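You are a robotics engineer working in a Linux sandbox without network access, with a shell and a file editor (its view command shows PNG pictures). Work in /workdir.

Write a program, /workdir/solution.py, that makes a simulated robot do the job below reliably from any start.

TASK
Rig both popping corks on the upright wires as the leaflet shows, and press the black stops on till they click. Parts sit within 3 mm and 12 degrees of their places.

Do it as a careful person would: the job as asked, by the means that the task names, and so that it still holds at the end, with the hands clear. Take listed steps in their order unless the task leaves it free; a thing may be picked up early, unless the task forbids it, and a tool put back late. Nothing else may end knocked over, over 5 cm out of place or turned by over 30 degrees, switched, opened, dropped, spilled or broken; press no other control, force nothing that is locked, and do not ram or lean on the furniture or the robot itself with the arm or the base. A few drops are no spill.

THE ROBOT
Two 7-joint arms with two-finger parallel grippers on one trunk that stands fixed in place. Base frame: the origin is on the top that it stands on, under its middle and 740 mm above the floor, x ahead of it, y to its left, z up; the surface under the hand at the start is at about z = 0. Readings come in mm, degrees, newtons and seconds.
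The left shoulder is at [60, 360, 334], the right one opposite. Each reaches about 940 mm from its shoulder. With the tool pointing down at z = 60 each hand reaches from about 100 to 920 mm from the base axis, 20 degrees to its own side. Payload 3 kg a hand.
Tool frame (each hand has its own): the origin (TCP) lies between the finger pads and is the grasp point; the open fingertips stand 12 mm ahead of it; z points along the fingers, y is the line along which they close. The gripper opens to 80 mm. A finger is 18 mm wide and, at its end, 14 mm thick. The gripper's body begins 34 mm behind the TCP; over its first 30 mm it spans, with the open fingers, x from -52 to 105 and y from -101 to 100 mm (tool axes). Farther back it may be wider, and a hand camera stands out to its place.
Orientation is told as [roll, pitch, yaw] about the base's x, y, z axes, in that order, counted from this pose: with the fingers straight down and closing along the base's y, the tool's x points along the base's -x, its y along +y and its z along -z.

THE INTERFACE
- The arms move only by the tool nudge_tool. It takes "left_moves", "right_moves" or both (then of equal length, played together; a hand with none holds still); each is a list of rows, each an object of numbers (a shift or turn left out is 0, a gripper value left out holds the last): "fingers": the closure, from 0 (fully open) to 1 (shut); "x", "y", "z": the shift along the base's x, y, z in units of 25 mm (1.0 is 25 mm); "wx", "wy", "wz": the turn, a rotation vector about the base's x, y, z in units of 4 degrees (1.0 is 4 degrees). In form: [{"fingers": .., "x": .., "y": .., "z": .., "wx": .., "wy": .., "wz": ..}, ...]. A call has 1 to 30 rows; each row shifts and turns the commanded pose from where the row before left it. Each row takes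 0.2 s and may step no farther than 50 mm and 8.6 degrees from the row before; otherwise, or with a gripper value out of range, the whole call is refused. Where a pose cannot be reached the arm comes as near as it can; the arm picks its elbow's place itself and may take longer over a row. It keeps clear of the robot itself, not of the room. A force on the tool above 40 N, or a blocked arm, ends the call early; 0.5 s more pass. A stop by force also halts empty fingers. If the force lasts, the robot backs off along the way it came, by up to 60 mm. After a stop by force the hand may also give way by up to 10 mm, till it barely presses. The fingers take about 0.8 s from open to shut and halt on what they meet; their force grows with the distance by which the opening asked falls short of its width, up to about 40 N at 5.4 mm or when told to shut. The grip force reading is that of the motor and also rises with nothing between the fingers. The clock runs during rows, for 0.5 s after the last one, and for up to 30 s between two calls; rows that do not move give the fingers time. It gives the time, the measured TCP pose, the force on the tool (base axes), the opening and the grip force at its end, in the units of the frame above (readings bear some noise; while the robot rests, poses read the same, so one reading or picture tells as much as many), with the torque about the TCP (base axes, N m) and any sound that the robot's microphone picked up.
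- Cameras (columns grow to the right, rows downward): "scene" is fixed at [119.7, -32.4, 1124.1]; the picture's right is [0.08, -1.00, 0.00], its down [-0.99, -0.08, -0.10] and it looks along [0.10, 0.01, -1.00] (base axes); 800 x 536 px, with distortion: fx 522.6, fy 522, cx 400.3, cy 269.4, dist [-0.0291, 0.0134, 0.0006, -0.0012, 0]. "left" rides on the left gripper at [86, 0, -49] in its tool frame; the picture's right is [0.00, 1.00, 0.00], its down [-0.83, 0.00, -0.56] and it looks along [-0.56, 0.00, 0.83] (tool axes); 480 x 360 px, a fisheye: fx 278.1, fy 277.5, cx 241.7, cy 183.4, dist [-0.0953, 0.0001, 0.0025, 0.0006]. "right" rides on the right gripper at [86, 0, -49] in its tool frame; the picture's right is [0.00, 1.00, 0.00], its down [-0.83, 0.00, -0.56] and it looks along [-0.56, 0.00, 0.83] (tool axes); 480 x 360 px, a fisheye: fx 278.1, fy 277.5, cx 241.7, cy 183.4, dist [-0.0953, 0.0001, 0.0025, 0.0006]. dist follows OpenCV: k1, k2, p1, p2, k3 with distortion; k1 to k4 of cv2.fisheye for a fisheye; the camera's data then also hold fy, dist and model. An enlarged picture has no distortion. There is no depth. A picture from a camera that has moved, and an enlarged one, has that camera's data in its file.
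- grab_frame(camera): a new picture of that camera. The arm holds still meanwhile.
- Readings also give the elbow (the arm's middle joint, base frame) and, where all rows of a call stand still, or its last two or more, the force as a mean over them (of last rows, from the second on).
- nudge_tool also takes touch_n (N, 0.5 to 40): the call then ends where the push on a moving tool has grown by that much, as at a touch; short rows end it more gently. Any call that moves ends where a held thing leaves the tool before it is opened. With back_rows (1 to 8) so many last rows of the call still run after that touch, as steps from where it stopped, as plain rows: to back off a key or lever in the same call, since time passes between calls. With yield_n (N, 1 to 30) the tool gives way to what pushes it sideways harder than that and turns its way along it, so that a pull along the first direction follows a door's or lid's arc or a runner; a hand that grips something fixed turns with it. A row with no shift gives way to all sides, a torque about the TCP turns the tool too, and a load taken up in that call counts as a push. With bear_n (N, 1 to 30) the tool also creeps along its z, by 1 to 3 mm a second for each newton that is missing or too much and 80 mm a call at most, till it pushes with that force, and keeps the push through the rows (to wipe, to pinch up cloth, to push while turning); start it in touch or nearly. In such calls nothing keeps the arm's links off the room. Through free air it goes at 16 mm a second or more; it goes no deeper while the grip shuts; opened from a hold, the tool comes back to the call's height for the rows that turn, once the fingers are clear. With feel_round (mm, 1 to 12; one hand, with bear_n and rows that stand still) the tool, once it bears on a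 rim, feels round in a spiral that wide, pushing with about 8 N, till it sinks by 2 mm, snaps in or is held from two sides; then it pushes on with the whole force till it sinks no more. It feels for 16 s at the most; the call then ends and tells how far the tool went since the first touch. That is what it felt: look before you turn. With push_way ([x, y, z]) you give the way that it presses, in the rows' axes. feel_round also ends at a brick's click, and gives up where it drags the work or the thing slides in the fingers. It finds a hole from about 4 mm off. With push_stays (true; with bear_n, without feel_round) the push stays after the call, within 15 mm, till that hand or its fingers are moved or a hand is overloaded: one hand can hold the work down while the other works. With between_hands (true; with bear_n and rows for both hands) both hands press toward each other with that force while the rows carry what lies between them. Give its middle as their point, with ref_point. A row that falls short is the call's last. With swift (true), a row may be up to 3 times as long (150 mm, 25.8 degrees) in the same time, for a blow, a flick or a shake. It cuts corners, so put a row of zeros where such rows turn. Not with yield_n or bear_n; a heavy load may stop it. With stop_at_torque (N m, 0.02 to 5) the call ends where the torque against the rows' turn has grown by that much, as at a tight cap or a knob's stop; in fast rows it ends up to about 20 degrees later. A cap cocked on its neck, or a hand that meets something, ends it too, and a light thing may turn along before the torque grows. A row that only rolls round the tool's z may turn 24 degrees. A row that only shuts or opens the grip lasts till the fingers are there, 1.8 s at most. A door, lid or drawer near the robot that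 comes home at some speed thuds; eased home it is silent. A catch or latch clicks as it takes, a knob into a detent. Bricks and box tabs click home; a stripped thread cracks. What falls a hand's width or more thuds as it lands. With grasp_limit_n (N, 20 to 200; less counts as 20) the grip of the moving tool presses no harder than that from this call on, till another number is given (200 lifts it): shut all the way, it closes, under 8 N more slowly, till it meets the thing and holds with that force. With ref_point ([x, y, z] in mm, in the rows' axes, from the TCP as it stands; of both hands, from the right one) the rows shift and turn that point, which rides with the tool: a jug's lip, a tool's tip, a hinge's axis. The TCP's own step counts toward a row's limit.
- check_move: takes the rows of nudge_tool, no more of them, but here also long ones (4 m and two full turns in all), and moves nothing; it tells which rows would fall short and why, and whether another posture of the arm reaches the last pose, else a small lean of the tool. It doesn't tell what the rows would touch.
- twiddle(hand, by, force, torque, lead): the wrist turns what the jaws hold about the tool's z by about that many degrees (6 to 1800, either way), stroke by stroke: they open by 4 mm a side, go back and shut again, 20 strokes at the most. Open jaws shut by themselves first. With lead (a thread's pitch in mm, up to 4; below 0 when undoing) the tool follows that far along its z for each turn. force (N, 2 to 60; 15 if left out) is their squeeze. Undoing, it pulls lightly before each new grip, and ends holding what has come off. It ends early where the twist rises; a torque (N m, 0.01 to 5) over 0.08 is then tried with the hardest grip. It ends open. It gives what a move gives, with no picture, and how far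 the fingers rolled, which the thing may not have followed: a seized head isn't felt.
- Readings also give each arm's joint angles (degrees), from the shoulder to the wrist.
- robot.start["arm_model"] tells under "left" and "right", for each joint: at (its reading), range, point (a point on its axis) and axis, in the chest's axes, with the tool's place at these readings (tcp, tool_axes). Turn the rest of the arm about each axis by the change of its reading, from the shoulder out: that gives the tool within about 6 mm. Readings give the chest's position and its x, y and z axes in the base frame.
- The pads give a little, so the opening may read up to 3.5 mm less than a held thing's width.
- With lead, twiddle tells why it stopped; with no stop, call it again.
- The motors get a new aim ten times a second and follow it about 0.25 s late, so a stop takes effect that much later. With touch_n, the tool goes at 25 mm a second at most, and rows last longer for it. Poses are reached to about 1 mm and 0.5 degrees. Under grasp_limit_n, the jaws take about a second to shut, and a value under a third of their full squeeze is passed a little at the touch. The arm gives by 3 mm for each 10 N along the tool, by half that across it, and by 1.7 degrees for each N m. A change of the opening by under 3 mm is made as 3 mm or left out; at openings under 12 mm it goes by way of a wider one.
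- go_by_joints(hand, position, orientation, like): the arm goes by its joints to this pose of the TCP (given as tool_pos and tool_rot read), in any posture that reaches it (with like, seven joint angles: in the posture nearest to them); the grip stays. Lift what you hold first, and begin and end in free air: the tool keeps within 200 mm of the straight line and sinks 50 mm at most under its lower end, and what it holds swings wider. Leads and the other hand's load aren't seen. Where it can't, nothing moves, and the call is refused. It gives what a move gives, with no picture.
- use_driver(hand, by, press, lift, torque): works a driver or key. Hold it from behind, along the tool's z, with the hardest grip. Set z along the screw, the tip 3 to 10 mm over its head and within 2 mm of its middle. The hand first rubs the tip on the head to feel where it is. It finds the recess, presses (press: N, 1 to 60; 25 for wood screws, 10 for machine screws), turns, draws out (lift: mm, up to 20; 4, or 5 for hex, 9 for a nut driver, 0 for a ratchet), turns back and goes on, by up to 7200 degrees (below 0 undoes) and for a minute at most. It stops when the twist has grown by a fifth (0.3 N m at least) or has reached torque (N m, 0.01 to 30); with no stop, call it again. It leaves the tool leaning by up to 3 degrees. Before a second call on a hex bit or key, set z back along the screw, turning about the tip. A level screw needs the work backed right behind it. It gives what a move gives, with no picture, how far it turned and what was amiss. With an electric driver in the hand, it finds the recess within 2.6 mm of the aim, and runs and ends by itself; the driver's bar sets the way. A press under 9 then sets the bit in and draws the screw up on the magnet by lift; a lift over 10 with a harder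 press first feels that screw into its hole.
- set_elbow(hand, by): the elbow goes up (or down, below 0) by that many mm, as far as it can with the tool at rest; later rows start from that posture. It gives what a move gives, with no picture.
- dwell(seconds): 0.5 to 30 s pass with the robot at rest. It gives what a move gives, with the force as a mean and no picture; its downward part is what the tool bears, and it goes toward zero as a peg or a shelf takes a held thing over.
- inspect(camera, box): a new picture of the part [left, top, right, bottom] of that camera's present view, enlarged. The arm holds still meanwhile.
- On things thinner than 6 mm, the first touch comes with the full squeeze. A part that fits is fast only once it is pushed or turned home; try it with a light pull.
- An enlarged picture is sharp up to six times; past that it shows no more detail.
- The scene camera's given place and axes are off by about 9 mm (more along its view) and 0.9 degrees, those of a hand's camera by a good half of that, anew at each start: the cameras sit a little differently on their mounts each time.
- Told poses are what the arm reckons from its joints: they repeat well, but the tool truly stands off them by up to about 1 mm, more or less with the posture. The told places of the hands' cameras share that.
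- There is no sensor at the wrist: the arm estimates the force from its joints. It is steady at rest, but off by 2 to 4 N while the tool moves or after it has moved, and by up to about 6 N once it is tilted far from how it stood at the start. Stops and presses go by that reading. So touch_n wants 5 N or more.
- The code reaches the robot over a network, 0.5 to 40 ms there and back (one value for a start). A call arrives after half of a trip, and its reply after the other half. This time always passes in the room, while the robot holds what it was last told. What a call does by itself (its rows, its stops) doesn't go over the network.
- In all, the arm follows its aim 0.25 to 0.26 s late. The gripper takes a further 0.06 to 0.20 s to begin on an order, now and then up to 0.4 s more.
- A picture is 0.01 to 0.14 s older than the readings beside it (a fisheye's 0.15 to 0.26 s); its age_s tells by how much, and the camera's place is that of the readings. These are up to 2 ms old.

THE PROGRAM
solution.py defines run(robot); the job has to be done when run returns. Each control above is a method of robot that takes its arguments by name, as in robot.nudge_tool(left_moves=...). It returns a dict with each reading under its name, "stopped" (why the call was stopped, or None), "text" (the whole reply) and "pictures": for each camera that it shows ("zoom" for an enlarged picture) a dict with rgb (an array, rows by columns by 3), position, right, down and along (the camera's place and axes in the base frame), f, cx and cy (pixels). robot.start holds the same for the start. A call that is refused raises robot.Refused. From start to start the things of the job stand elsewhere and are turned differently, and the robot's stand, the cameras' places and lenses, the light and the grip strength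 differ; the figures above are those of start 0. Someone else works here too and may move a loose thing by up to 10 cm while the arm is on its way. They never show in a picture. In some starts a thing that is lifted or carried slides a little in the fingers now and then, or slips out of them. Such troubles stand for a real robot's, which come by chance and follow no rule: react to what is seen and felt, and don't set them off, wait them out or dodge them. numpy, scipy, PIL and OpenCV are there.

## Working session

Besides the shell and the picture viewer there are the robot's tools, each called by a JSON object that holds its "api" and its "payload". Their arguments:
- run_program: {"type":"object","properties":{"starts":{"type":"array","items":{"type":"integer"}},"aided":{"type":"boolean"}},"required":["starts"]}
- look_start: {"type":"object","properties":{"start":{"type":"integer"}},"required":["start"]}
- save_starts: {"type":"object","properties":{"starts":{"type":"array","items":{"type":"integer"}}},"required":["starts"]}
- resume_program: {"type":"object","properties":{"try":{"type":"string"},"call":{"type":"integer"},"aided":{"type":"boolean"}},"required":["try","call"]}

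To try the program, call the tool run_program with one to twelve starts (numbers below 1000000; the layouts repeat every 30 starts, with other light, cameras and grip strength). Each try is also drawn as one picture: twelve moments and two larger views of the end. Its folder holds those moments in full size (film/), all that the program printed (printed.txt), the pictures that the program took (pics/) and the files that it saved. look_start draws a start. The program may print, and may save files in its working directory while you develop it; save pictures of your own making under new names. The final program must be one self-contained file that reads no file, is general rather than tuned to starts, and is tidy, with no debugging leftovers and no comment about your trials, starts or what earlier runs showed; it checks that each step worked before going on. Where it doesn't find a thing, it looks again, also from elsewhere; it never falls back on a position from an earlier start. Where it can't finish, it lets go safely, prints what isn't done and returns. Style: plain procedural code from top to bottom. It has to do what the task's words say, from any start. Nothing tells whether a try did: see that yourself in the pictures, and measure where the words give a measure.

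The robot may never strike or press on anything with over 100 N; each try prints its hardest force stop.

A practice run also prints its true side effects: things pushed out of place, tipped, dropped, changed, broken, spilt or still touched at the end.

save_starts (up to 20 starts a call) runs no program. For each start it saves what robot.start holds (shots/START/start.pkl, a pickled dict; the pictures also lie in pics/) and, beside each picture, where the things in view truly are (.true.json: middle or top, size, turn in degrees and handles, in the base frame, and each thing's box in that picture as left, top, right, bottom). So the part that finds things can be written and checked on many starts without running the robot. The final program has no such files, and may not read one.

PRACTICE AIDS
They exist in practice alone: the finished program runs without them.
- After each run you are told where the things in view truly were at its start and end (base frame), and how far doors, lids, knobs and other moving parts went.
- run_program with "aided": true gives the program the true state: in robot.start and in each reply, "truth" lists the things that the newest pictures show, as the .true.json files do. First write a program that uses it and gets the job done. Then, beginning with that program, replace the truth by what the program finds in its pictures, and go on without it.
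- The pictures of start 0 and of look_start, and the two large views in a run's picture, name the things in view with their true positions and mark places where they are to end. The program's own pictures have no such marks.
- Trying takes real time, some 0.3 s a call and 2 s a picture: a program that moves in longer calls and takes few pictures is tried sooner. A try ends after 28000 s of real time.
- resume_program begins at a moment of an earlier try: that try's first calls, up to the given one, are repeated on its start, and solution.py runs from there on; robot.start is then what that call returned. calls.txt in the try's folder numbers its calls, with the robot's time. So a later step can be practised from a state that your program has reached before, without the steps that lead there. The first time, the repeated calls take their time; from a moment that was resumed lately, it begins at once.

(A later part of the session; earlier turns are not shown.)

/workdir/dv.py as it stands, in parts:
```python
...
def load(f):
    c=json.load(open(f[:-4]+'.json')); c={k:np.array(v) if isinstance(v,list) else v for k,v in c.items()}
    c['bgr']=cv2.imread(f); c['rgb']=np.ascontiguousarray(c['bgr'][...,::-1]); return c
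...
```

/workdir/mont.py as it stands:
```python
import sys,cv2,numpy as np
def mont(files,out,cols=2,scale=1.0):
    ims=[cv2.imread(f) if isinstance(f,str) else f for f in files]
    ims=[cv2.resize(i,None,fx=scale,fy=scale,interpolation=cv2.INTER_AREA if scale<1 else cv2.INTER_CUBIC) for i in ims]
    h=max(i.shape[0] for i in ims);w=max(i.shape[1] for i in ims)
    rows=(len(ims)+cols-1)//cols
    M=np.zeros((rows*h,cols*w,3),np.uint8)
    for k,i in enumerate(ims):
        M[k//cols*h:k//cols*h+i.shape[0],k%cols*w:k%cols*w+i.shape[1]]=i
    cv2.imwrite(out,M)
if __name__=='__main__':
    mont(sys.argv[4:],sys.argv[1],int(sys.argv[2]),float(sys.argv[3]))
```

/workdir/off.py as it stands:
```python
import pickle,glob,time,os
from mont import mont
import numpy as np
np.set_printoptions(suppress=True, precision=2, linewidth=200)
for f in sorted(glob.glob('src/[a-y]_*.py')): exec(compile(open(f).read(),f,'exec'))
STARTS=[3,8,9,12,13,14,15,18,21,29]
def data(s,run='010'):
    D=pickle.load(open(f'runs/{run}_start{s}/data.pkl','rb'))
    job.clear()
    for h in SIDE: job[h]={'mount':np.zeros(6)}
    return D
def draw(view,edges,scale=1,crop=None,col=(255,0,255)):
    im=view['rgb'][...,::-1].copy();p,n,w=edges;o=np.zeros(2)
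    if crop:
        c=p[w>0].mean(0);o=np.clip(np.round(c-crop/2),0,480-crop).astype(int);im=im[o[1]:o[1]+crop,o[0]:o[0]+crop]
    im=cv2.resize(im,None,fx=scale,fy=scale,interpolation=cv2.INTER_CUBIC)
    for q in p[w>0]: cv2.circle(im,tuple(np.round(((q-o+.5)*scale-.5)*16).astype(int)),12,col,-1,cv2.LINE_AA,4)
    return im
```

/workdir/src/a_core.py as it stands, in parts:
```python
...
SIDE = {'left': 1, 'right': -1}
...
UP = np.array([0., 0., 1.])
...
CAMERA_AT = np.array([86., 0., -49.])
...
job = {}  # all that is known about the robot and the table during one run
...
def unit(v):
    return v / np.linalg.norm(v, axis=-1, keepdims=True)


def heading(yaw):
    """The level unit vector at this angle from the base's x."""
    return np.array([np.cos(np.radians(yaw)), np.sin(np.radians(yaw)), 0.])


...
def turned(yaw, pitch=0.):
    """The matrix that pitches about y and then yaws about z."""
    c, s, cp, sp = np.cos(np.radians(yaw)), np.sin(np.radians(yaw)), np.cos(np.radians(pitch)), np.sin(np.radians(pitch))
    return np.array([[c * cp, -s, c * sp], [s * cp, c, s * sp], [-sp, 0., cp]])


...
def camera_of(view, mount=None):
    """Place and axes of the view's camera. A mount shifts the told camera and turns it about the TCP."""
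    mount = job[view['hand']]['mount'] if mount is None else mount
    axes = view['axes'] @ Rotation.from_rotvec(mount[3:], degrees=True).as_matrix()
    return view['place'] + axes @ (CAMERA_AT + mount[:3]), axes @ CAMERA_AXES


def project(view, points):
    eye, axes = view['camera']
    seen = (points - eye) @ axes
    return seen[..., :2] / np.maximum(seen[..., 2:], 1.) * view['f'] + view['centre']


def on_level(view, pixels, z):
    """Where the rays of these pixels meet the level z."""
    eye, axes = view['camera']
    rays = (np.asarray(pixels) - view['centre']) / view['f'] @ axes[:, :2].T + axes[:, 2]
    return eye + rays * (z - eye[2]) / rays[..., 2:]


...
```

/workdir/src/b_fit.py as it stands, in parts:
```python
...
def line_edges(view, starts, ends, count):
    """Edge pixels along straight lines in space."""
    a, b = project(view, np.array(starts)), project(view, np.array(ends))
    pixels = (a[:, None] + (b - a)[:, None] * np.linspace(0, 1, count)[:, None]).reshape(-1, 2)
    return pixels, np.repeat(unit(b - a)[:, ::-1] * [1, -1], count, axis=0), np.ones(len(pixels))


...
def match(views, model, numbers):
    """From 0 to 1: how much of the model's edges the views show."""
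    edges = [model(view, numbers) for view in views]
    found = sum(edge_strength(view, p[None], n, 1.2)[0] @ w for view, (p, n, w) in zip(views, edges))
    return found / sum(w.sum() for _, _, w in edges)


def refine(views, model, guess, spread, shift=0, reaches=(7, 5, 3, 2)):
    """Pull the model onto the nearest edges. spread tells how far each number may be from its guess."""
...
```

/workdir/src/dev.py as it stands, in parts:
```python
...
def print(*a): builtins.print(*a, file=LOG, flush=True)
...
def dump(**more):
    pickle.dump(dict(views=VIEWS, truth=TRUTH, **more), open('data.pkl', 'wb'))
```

View /workdir/v/a.png

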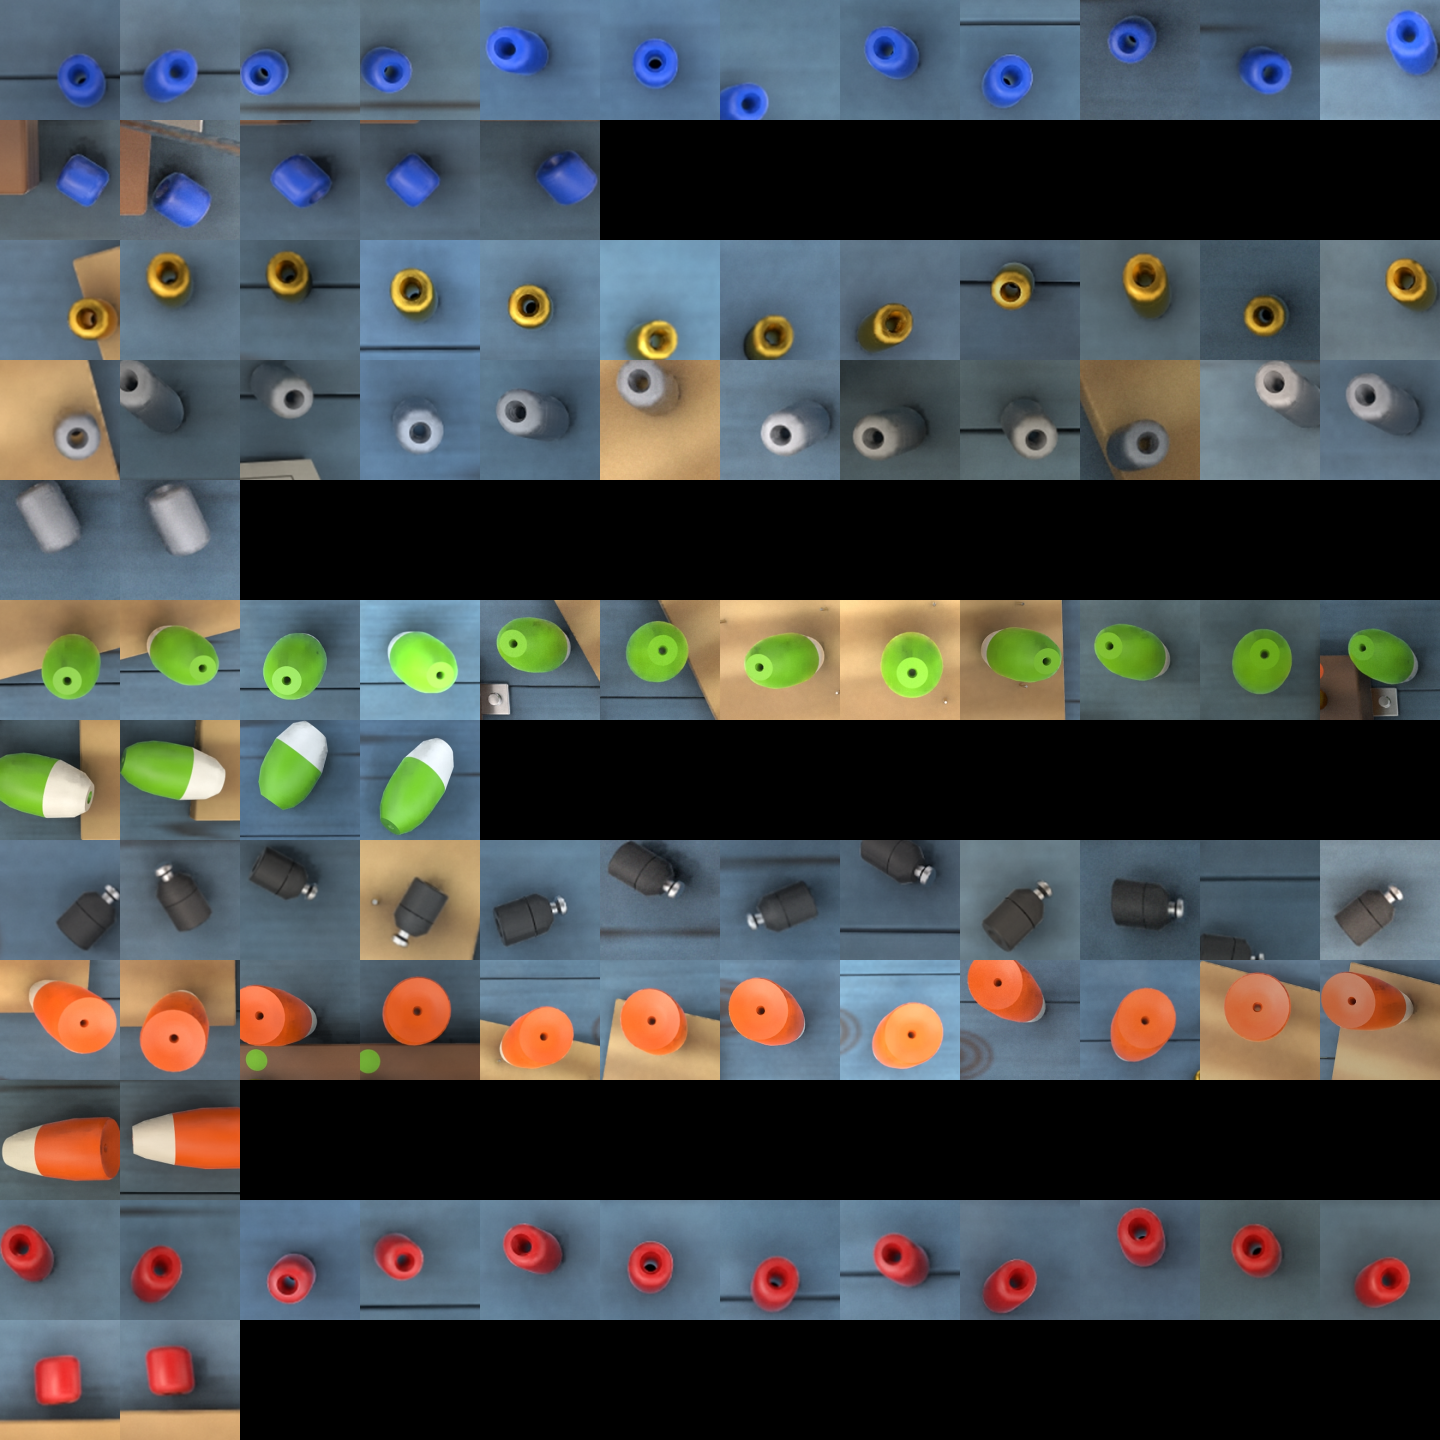

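```bash
cd /workdir && cat > t3.py <<'E'
exec(open('off.py').read())
PAD_LINES = np.array([[(8.7, 9.4, -7.5), (8.7, 9.4, 4.5)], [(8.7, 1, -8.7), (8.7, 8, -8.7)], [(8, 8.2, -8.7), (-8, 8.2, -8.7)],
                      [(-8.7, 1, -8.7), (-8.7, 8, -8.7)], [(8.7, 2, 6.55), (8.7, 12, 6.55)]])
def with_mount(view, mount):
    return dict(view, camera=camera_of(view, mount))
def pad_edges(view, mount):
    lines = PAD_LINES + [0, view['width'] / 2, 0]
    lines = view['place'] + np.concatenate([lines, lines * [1, -1, 1]]) @ view['axes'].T
    return line_edges(with_mount(view, np.r_[mount, 0, 0, 0]), lines[:, 0], lines[:, 1], 10)
ROUND = np.array([heading(a) for a in range(0, 360, 10)])
def ring_edges(view, middle, radius, spokes=ROUND):
    pixels = project(view, middle + radius * spokes)
    return pixels, unit(np.roll(pixels, 1, 0) - np.roll(pixels, -1, 0))[:, ::-1] * [1, -1], np.ones(len(pixels))
def joined(edges): return tuple(np.concatenate(e) for e in zip(*edges))
def dots_of(stand):
    return np.r_[stand[:2], 22] + np.array([[-23, 50, 0], [-23, -50, 0]]) @ turned(stand[2]).T
def dot_edges(view, stand):
    return joined([ring_edges(view, dot, 8) for dot in dots_of(stand)])
def chroma(rgb):
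    light = np.log(np.float32(rgb) + 25)
    return light - light.mean(-1, keepdims=True)
out={}
for s in STARTS:
    D=data(s);t=time.time()
    for h in SIDE:
        V=[v for v in D['views'] if v['hand']==h and v['by']=='pads']
        sc,sh=fit(V[:1],pad_edges,[unit(CAMERA_AT)*d for d in range(-16,17,2)],[8,8,8],55)
        sh=refine(V,pad_edges,sh,np.ones(3)*3)
        job[h]['mount'][:3]=sh
    for v in D['views']: v['camera']=camera_of(v)
    found=[]
    for v in D['views']:
        if v['by']!='tile':continue
        c=chroma(v['rgb']);m=(c[...,1]-c[...,2]>.45)&(c[...,1]-c[...,0]>.1)
        n,l,st,cc=cv2.connectedComponentsWithStats(m.astype(np.uint8))
        for k in range(1,n):
            if 200<st[k,4]<1500:
                P=on_level(v,cc[k],22)
                sc,x=fit([v],dot_edges,[np.r_[(P+turned(a)@[23,50,0])[:2],a] for a in range(-20,21,4)],[8,8,8],4,1)
                found.append((sc,x))
    found.sort(key=lambda e:-e[0]);print(s,[(round(a,2),b) for a,b in found[:7]])
    X=found[0][1]
    for h in SIDE:
        obs=[]
        for v in D['views']:
            if v['hand']!=h or v['by'] not in('dots','tile'):continue
            p=project(v,dots_of(X))
            if (np.abs(p-240)>235).any():continue
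            sc,x=fit([v],dot_edges,[X],[20,20,3],30*v['f']/450)
            if sc>.35:obs.append((v,project(v,dots_of(x)),sc))
        def res(y):
            return np.r_[np.ravel([(project(with_mount(v,np.r_[job[h]['mount'][:3],y[:3]]),dots_of(y[3:]))-p)*400/v['f'] for v,p,_ in obs]),y[:3]*.4]
        r=least_squares(res,np.r_[0,0,0,X]);job[h]['mount'][3:]=r.x[:3]
        print('  ',h,job[h]['mount'],r.x[3:],'%.2f'%r.fun[:-3].std(),np.array([o[2] for o in obs]))
    out[s]=({h:job[h]['mount'] for h in SIDE},r.x[3:])
pickle.dump(out,open('v/mounts.pkl','wb'))
E
time python3 t3.py
```

```text
3 [(np.float64(0.67), array([392.67,  40.46,   0.41])), (np.float64(0.67), array([388.68,  40.61,   0.54]))]
   left [  8.69  -3.17 -11.29   0.13   0.4    0.05] [390.35  40.02   0.41] 0.36 [0.67 0.63 0.66 0.61]
   right [-3.51  1.87 -0.06 -0.24  0.08  0.66] [390.42  39.82  -0.2 ] 0.39 [0.66 0.6  0.63 0.67]
8 [(np.float64(0.69), array([390.35, -62.21,  -0.06])), (np.float64(0.63), array([391.67, -64.33,  -0.15])), (np.float64(0.43), array([ 623.29, -239.32,   22.56])), (np.float64(0.3), array([ 624.92, -263.14,   19.99])), (np.float64(0.28), array([405.91, -73.47, -20.03])), (np.float64(0.25), array([628.6 ,  37.24,   8.42])), (np.float64(0.15), array([ 636.3 , -152.58,   16.95]))]
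   left [ 1.56 10.28 -1.1  -0.22  0.37 -0.49] [390.52 -60.61   0.19] 0.36 [0.63 0.66 0.66 0.61]
   right [-3.18  3.   -7.88 -0.37  0.11 -0.01] [390.2  -60.23  -0.21] 0.34 [0.69 0.63 0.64 0.68]
9 [(np.float64(0.69), array([391.87,  37.66,   0.26])), (np.float64(0.67), array([392.38,  34.55,   0.36])), (np.float64(0.39), array([ 619.89, -158.56,   13.56])), (np.float64(0.25), array([633.2 , -44.31,  17.87]))]
   left [-3.09 -2.07  3.93 -0.68  0.32 -0.22] [390.37  40.01   0.27] 0.28 [0.67 0.63 0.68 0.62]
   right [  8.61   0.59 -12.03  -0.5    0.64   0.06] [388.66  40.69  -0.05] 0.39 [0.69 0.65 0.67 0.6 ]
12 [(np.float64(0.57), array([390.69,  88.87,   0.06])), (np.float64(0.39), array([408.31,  83.07, -20.07]))]
   left [ 2.01  2.87 -1.11 -0.1   0.14  0.12] [390.01  89.48  -0.05] 0.24 [0.57 0.64 0.68 0.65]
   right [ 8.73 -0.4  -8.33  0.42  0.65 -0.2 ] [389.96  91.07   0.72] 0.39 [0.55 0.59 0.43]
13 [(np.float64(0.67), array([385.53,  40.1 ,  -0.15])), (np.float64(0.65), array([392.78,  42.77,   0.41])), (np.float64(0.64), array([385.34,  39.94,  -0.12])), (np.float64(0.4), array([ 606.64, -165.91,   17.23])), (np.float64(0.26), array([ 605.24, -141.2 ,   16.47])), (np.float64(0.24), array([628.22, -53.19,  15.42])), (np.float64(0.17), array([338.67, 244.28,  18.63]))]
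   left [-2.79  4.26 -2.48  0.22 -0.55 -0.53] [390.25  40.46   0.41] 0.36 [0.64 0.67 0.64 0.64 0.6 ]
   right [-0.15  2.84 -0.98  0.04  0.61  0.77] [390.98  39.87  -0.29] 0.35 [0.65 0.6  0.63 0.59]
14 [(np.float64(0.42), array([ 390.87, -107.99,   -0.49])), (np.float64(0.4), array([ 617.2 , -235.67,   17.04])), (np.float64(0.39), array([ 615.78, -259.69,   16.8 ])), (np.float64(0.36), array([ 408.77, -119.29,  -19.99])), (np.float64(0.35), array([ 406.36, -120.56,  -19.98])), (np.float64(0.27), array([ 406.16, -120.6 ,  -19.94])), (np.float64(0.22), array([ 623.24, -151.79,   24.93]))]
   left [-3.11 -4.21  1.58  0.51  0.54 -0.63] [ 390.69 -109.09    0.28] 0.22 [0.61 0.64 0.58]
   right [-5.35  2.34 -5.82  0.21  0.19 -0.5 ] [ 390.49 -109.6    -0.01] 0.29 [0.64 0.66 0.67]
15 [(np.float64(0.69), array([389.74,  42.82,  -0.05])), (np.float64(0.68), array([393.17,  39.99,   0.14])), (np.float64(0.36), array([392.96,  40.14,   0.08])), (np.float64(0.3), array([ 638.8 , -122.77,  -19.54])), (np.float64(0.27), array([633.12,   2.92,  17.33])), (np.float64(0.17), array([638.9 , -98.51, -20.25])), (np.float64(0.1), array([336.05, 185.23, -19.37]))]
   left [-5.32  0.92  6.53  0.2   0.48 -0.23] [390.52  39.57   0.38] 0.28 [0.36 0.68 0.64 0.66 0.57]
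   right [-0.2   1.38  0.65  0.2   0.05  0.25] [389.89  40.36  -0.2 ] 0.28 [0.69 0.65 0.66 0.7 ]
18 [(np.float64(0.71), array([287.04,  38.57,   0.3 ])), (np.float64(0.69), array([292.14,  37.23,   0.32])), (np.float64(0.45), array([524.18, -18.2 , -18.34])), (np.float64(0.36), array([482.68, -81.06,  17.59])), (np.float64(0.35), array([485.45,  32.65,  19.04])), (np.float64(0.22), array([509.16, -98.64, -20.41])), (np.float64(0.22), array([505.56, -76.58, -20.69]))]
   left [ 4.36 -1.38 -5.4  -0.24  0.38  0.26] [289.51  38.93   0.08] 0.37 [0.69 0.65 0.66 0.59]
   right [ 8.46  0.88 -9.73 -0.3  -0.13  0.55] [290.2   39.57  -0.28] 0.39 [0.71 0.65 0.66 0.69]
21 [(np.float64(0.67), array([392.56, -60.01,  -0.43])), (np.float64(0.66), array([389.53, -59.81,  -0.31])), (np.float64(0.39), array([389.48, -59.91,  -0.39])), (np.float64(0.18), array([407.24, -70.69, -19.35]))]
   left [ 1.53 -4.44 -4.32  0.34  0.17 -0.37] [390.26 -60.42   0.16] 0.52 [0.66 0.64 0.64 0.62]
   right [-4.78  5.26  6.7   0.01  0.24  0.22] [391.4  -60.87  -0.62] 0.19 [0.67 0.57 0.61 0.65]
29 [(np.float64(0.69), array([341.16,  39.41,   0.12])), (np.float64(0.68), array([337.64,  42.3 ,  -0.16])), (np.float64(0.38), array([605.65,  31.47,  16.6 ])), (np.float64(0.32), array([622.66,   3.94,   3.83])), (np.float64(0.24), array([650.66, 132.49, -20.55])), (np.float64(0.19), array([654.64,  98.98, -20.22]))]
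   left [ 0.71  2.87 -5.92  0.06  0.2   0.23] [340.07  38.98  -0.07] 0.39 [0.69 0.63 0.65 0.61]
   right [-3.08 -3.98  0.83  0.09 -0.36  0.08] [340.6   40.39  -0.19] 0.45 [0.68 0.62 0.64 0.69]
real	0m7.392s
user	0m7.362s
sys	0m0.276s
```

```bash
cd /workdir && cat >> off.py <<'E'
def cal(s):
    D=data(s);M,X=pickle.load(open('v/mounts.pkl','rb'))[s]
    for h in SIDE: job[h]['mount']=M[h]
    for v in D['views']: v['camera']=camera_of(v)
    D['stand']=X;D['things']=list(D['truth'].values());D['tiles']=[v for v in D['views'] if v['by']=='tile']
    return D
E
cat > t4.py <<'E'
exec(open('off.py').read())
def ortho(views,P):
    out=np.zeros(P.shape[:2]+(3,),np.uint8);best=np.full(P.shape[:2],1e9)
    for v in views:
        px=project(v,P).astype(np.float32);d=np.linalg.norm(P-v['camera'][0],axis=-1)
        use=(np.abs(px-239.5)<238).all(-1)&(d<best)
        out[use]=cv2.remap(v['rgb'],px,None,cv2.INTER_LINEAR)[use];best[use]=d[use]
    return out
ims=[];bs=[]
for s in STARTS:
    D=cal(s)
    X,Y=np.meshgrid(np.arange(760,-40,-2.),np.arange(700,-700,-2.),indexing='ij')
    ims.append(ortho(D['tiles'],np.dstack([X,Y,X*0]))[...,::-1])
    for t in D['things']:
        if 'board' in t['name']:
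            A,B=np.meshgrid(np.arange(-85,85,.7),np.arange(-110,110,.7),indexing='ij')
            P=np.dstack([A,B,A*0+1])@turned(t['yaw']).T+t['centre']
            im=ortho(D['tiles'],P)[...,::-1].copy();cv2.putText(im,f"{s} {t['name'][:4]}",(3,12),0,.45,(255,255,255));bs.append(im)
mont(ims[:8],'v/a.png',2);mont(bs,'v/b.png',5)
E
python3 t4.py
```

```text
(no output)
```

View /workdir/v/a.png

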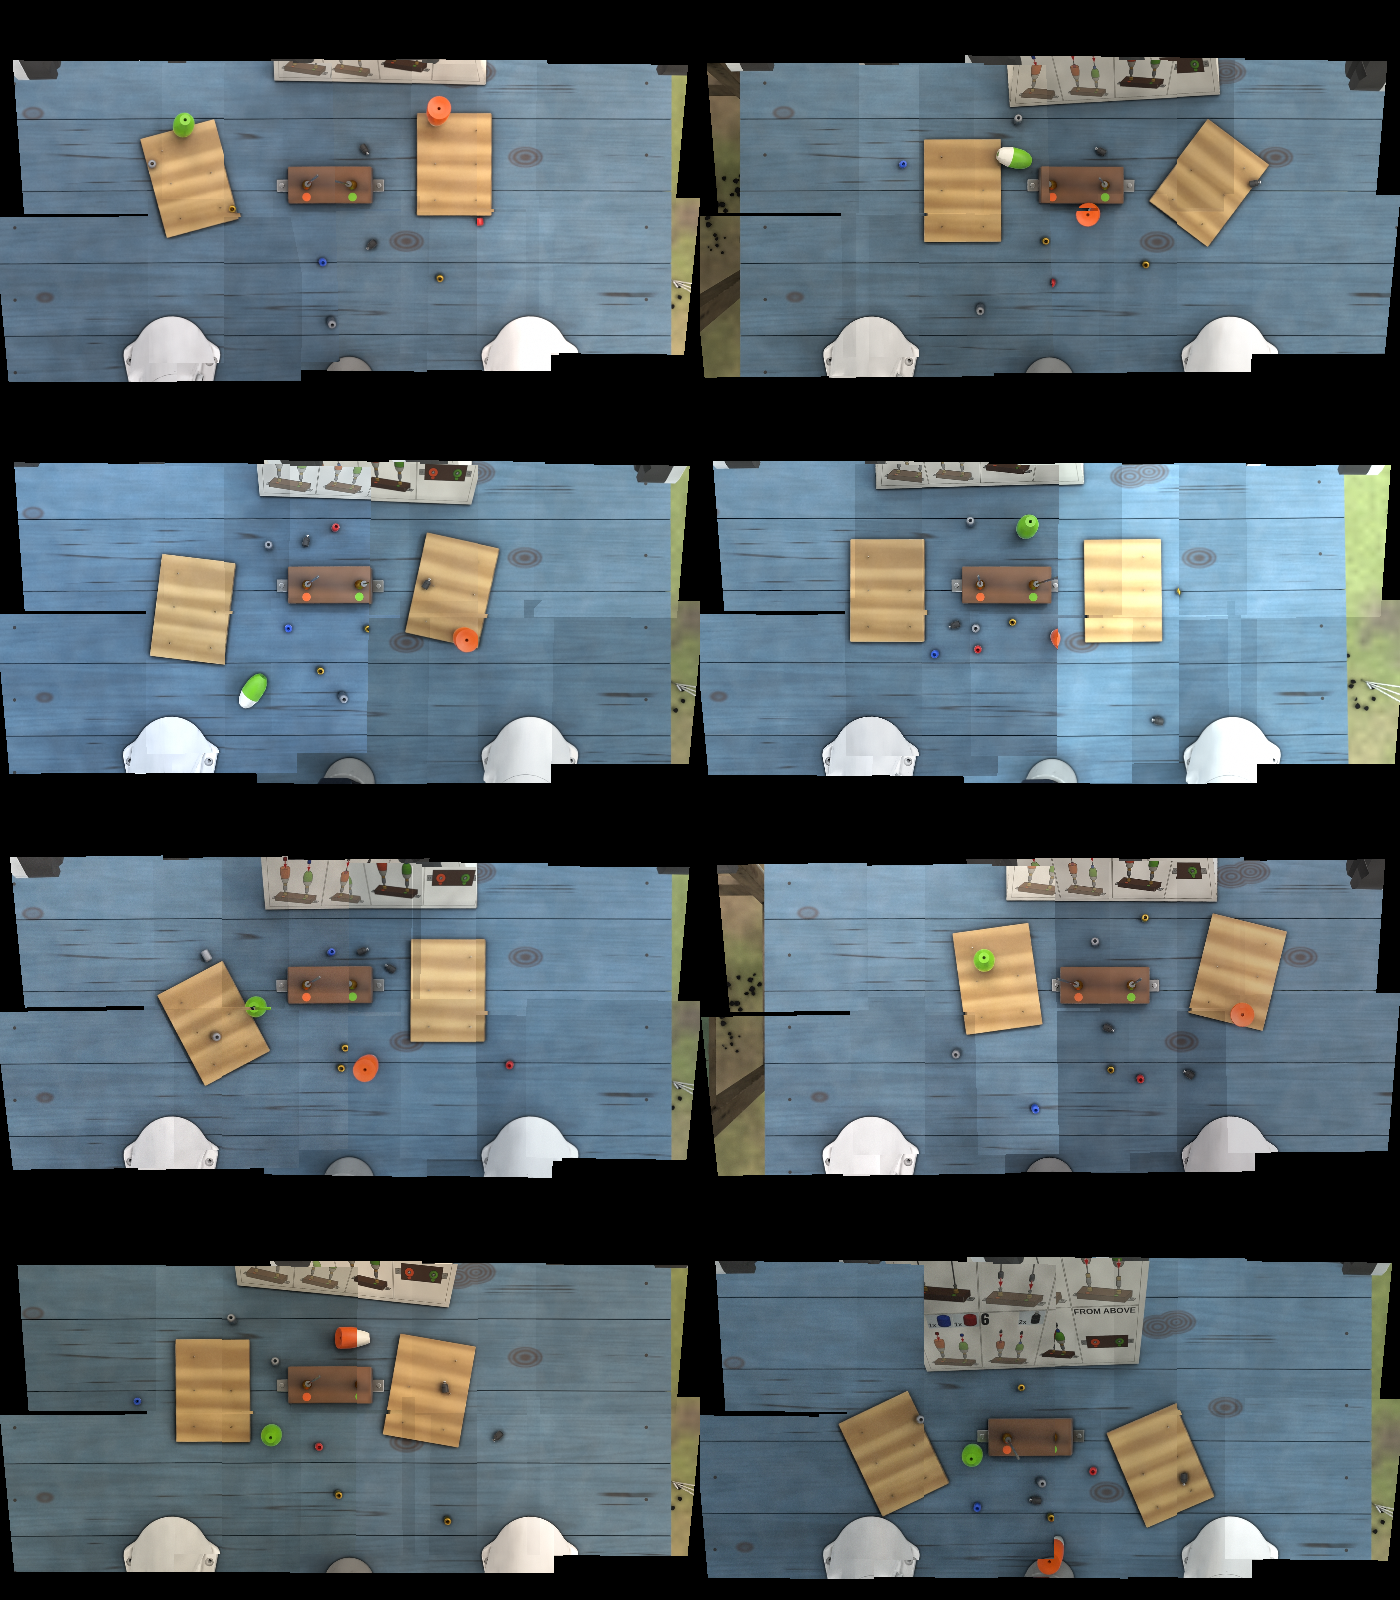

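View /workdir/v/b.png

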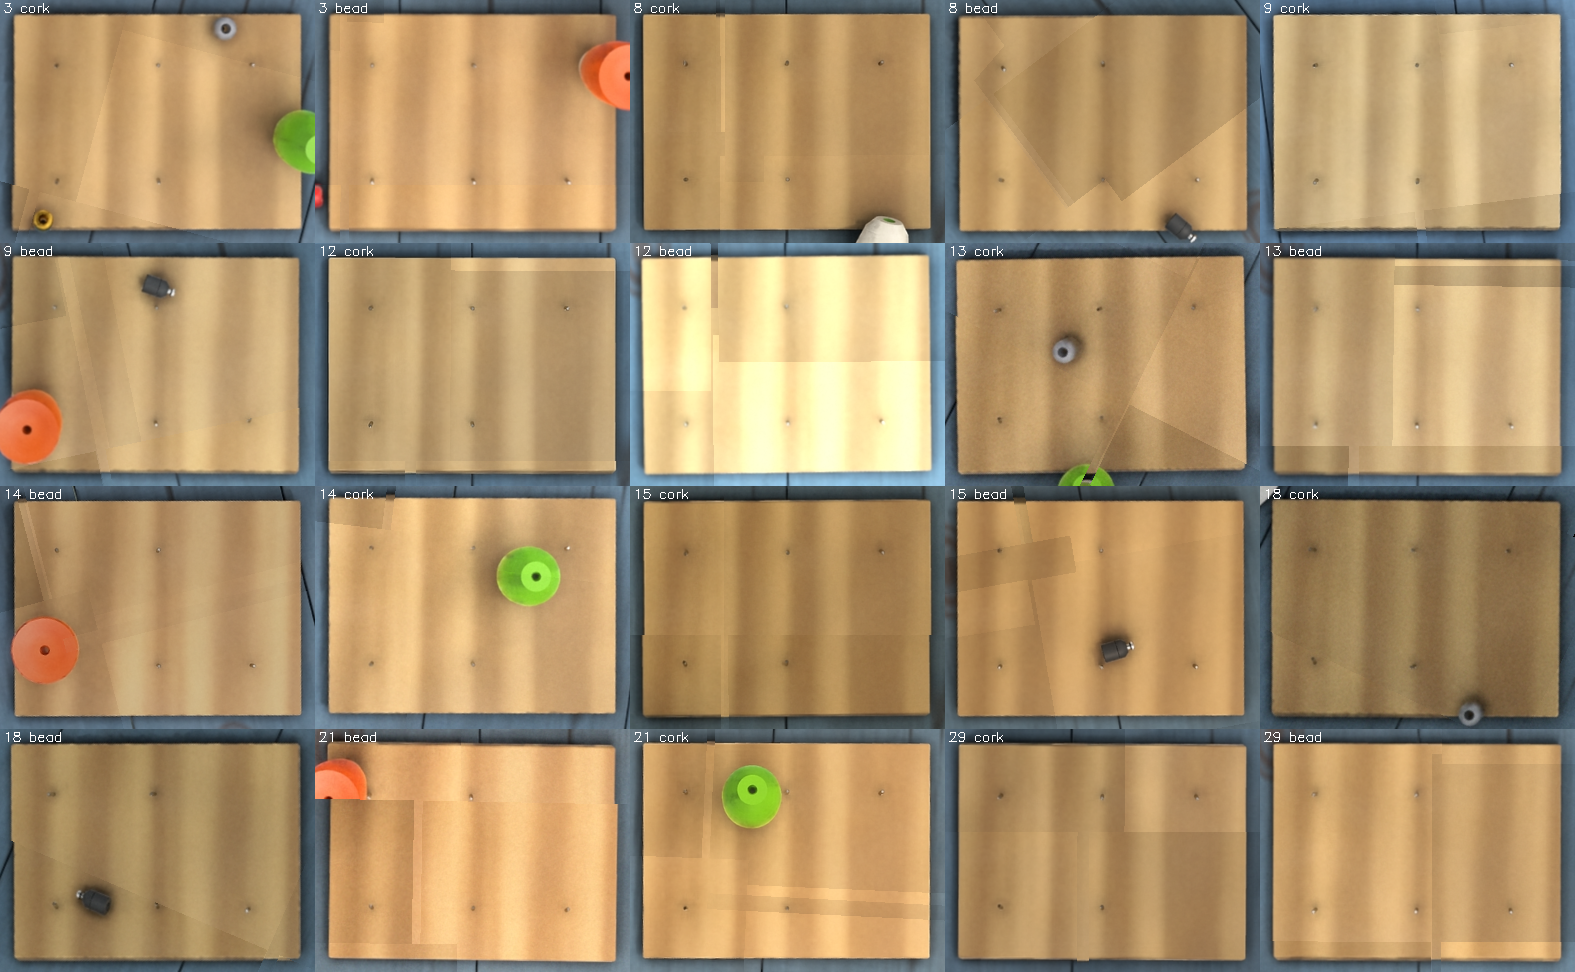

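```bash
cd /workdir && cat > t5.py <<'E'
exec(open('off.py').read())
ims=[];seen={}
for s in STARTS:
    D=cal(s)
    for t in D['things']:
        if not 45<t['tilt']<135: continue
        V=[v for v in D['views'] if v['by']==t['name'] and np.allclose(v['point'],t['centre'])]
        if not V: continue
        v=min(V,key=lambda v:np.linalg.norm((v['camera'][0]-t['centre'])[:2]))
        seen[t['name']]=seen.get(t['name'],0)+1
        if seen[t['name']]>2: continue
        c=np.array(t['centre']);R=40 if 'cork' in t['name'] else 13.33;k=200/R
        a=heading(t['yaw'])*np.sin(np.radians(t['tilt']))+UP*np.cos(np.radians(t['tilt']));b=unit(np.cross(a,c-v['camera'][0]))
        A,B=np.meshgrid(np.arange(-200,200)/k,np.arange(-200,200)/k)
        im=cv2.remap(v['rgb'],project(v,c+A[...,None]*a+B[...,None]*b).astype(np.float32),None,cv2.INTER_CUBIC)[...,::-1].copy()
        g=10 if R>20 else 2
        for i in range(-6,7):
            for j in range(-6,7): cv2.circle(im,(int(200+i*g*k),int(200+j*g*k)),2 if i*j==0 else 1,(255,0,255),-1)
        cv2.putText(im,f"{s} {t['name']} {t['tilt']} {np.degrees(np.arcsin(a@unit(c-v['camera'][0]))):.0f}",(3,12),0,.45,(255,255,255));ims.append(im)
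mont(ims,'v/a.png',4)
E
python3 t5.py; ls runs/008_start0/pics | head -40
```

```text
000_left.json
000_left.png
000_right.json
000_right.png
000_scene.json
000_scene.png
012_zoom.json
012_zoom.png
014_zoom.json
014_zoom.png
017_zoom.json
017_zoom.png
018_scene.json
018_scene.png
019_right.json
019_right.png
024_zoom.json
024_zoom.png
025_scene.json
025_scene.png
026_right.json
026_right.png
029_zoom.json
029_zoom.png
030_scene.json
030_scene.png
031_right.json
031_right.png
033_zoom.json
033_zoom.png
036_zoom.json
036_zoom.png
037_scene.json
037_scene.png
038_right.json
038_right.png
053_zoom.json
053_zoom.png
055_zoom.json
055_zoom.png
```

View /workdir/v/a.png

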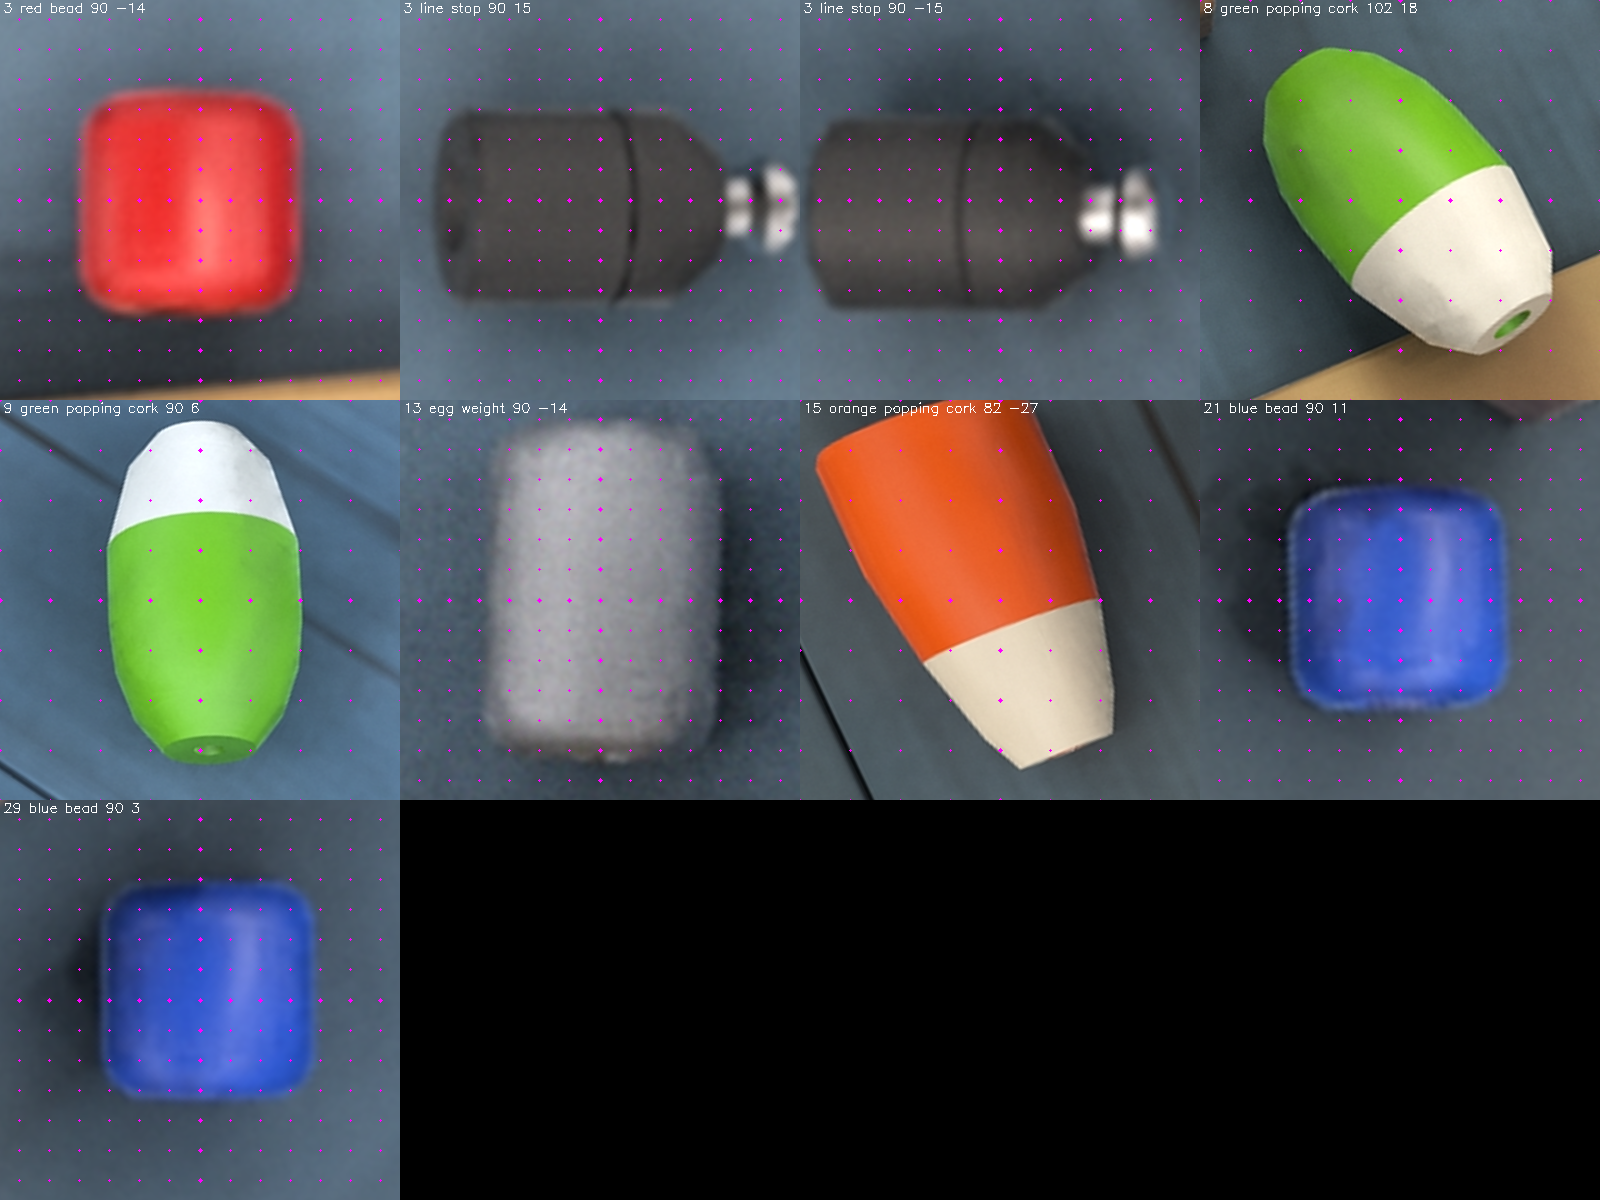

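```bash
cd /workdir && cat > t6.py <<'E'
exec(open('off.py').read())
ROUND = np.array([heading(a) for a in range(0, 360, 10)])
def joined(edges): return tuple(np.concatenate(e) for e in zip(*edges))
def ring_edges(view, points, weights):
    pixels = project(view, points)
    return pixels, unit(np.roll(pixels, 1, 0) - np.roll(pixels, -1, 0))[:, ::-1] * [1, -1], weights
def outline_edges(view, points, rays):
    pixels = project(view, points)
    middle = pixels.mean(0)
    corners = pixels[cv2.convexHull(pixels.astype(np.float32), returnPoints=False)[:, 0]] - middle
    normals = unit(np.roll(corners, -1, 0) - corners)[:, ::-1] * [1, -1]
    nearness = rays @ normals.T / (normals * corners).sum(1)
    return middle + rays / nearness.max(1)[:, None], normals[nearness.argmax(1)], np.ones(len(rays))
RAYS=np.array([heading(a)[:2] for a in range(0,360,6)])
def part_edges(view, shape, middle, axis):
    side = unit(np.cross(axis, [.3, .5, .8]))
    spokes = ROUND[:, :2] @ np.array([side, np.cross(axis, side)])
    edges = []
    for piece, rays in zip(shape['pieces'], (RAYS, RAYS[::4])):
        edges.append(outline_edges(view, np.concatenate([middle + t * axis + r * spokes for t, r in piece]), rays))
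    for t, r, faces in shape['marks']:
        points = middle + t * axis + r * spokes
        facing = ((faces * axis if faces else spokes) * unit(view['camera'][0] - points)).sum(1)
        edges.append(ring_edges(view, points, np.clip(facing * 2 - .3, 0, .6)))
    return joined(edges)
def sym(h): return [(-t,r) for t,r in h[::-1]]+list(h)
MAKE={'bead':(lambda g:dict(pieces=[sym([(4,g[0]),(6,g[1]),(g[2],g[3])])],marks=[(g[2],g[4],1),(-g[2],g[4],-1)]),[7.1,6.3,7,4.8,3.8]),
'brass':(lambda g:dict(pieces=[sym([(3.5,g[0]),(5.5,g[1]),(g[2],g[3])])],marks=[(g[2],g[4],1),(-g[2],g[4],-1)]),[7,6.3,6.5,4.8,3.8]),
'egg':(lambda g:dict(pieces=[sym([(7.5,g[0]),(9.8,g[1]),(g[2],g[3])])],marks=[(g[2],g[4],1),(-g[2],g[4],-1)]),[7.5,6.5,11,5,3.8]),
'stop':(lambda g:dict(pieces=[[(-11,g[0]),(-10,g[1]),(g[2],g[1]),(g[3],g[4])],[(g[5],g[6]),(g[7],g[6])]],marks=[(-11,g[8],-1),(g[9],g[1],0)]),[5.6,6.4,4,7,3.6,9.8,2.9,11.2,3.6,.4]),
'green':(lambda g:dict(pieces=[list(zip([-33,-26,-11,2,14,25,33],g[:7]))],marks=[(g[7],g[2],0),(33,g[6],1),(33,g[8],1),(-33,g[9],-1)]),[9,14.5,18.7,19.3,17.5,14,9.5,-11,2.7,4]),
'orange':(lambda g:dict(pieces=[list(zip([-33,-26,-10,2,13,24,33],g[:7]))],marks=[(g[7],g[2],0),(33,g[6],1),(g[10],g[8],1),(-33,g[9],-1)]),[9,12.5,18,19.3,20.3,20,19.5,-10,2.7,4,29])}
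def kind_of(n): return [k for k in ('brass','egg','stop','green','orange','bead') if k in n][0]
def axis_of(yaw,tilt): return turned(yaw,tilt)[:,2]
if __name__=='__main__':
  obs={k:[] for k in MAKE}
  for s in STARTS:
    D=cal(s)
    for t in D['things']:
        V=[v for v in D['views'] if v['by']==t['name'] and np.allclose(v['point'],t['centre'])]
        if not V or 'board' in t['name']: continue
        k=kind_of(t['name']);sh=MAKE[k][0](MAKE[k][1]);ly=45<t['tilt']<135
        for v in V:
            z=t['centre'][2]-(.5 if k in('brass','stop') else 0)
            m=lambda v,x:part_edges(v,sh,x[:3],axis_of(*x[3:]))
            sc,x=fit([v],m,[[*t['centre'][:2],z,a,t['tilt']%180] for a in (range(0,360,15) if ly else [0])],[4,4,.05,10*ly+.01,3*ly+.01],14)
            obs[k].append((s,v,x,sc,ly,x[:2]-t['centre'][:2]))
  pickle.dump(obs,open('v/obs.pkl','wb'));ims=[]
  for k,O in obs.items():
    g=np.array(MAKE[k][1],float)
    print(k,len(O),'match',np.percentile([o[3] for o in O],[0,10,50,100]),'err',np.std([o[5] for o in O],0),np.abs([o[5] for o in O]).max(0))
    O2=sorted(O,key=lambda o:-o[4])[:24];X=[o[2].copy() for o in O2]
    for it in range(4):
        VV=[dict(o[1],k=i) for i,o in enumerate(O2)]
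        g=refine(VV,lambda v,g:part_edges(v,MAKE[k][0](g),X[v['k']][:3],axis_of(*X[v['k']][3:])),g,np.ones(len(g))*.5,reaches=(4,3,2))
        sh=MAKE[k][0](g);m=lambda v,x:part_edges(v,sh,x[:3],axis_of(*x[3:]))
        X=[refine([v],m,x,np.array([4,4,.05,10*o[4]+.01,3*o[4]+.01]),reaches=(3,2)) for v,x,o in zip(VV,X,O2)]
    print('  ',g,np.percentile([match([v],m,x) for v,x in zip(VV,X)],[0,10,50,100]))
    for v,x in list(zip(VV,X))[:24:3]: ims.append(draw(v,m(v,x),1 if k in('green','orange') else 2,200 if k in('green','orange') else 100))
  mont(ims,'v/a.png',8)
E
time python3 t6.py
```

```text
bash:  2567 Killed                     python3 t6.py

real	0m56.505s
user	0m20.852s
sys	0m15.986s
```

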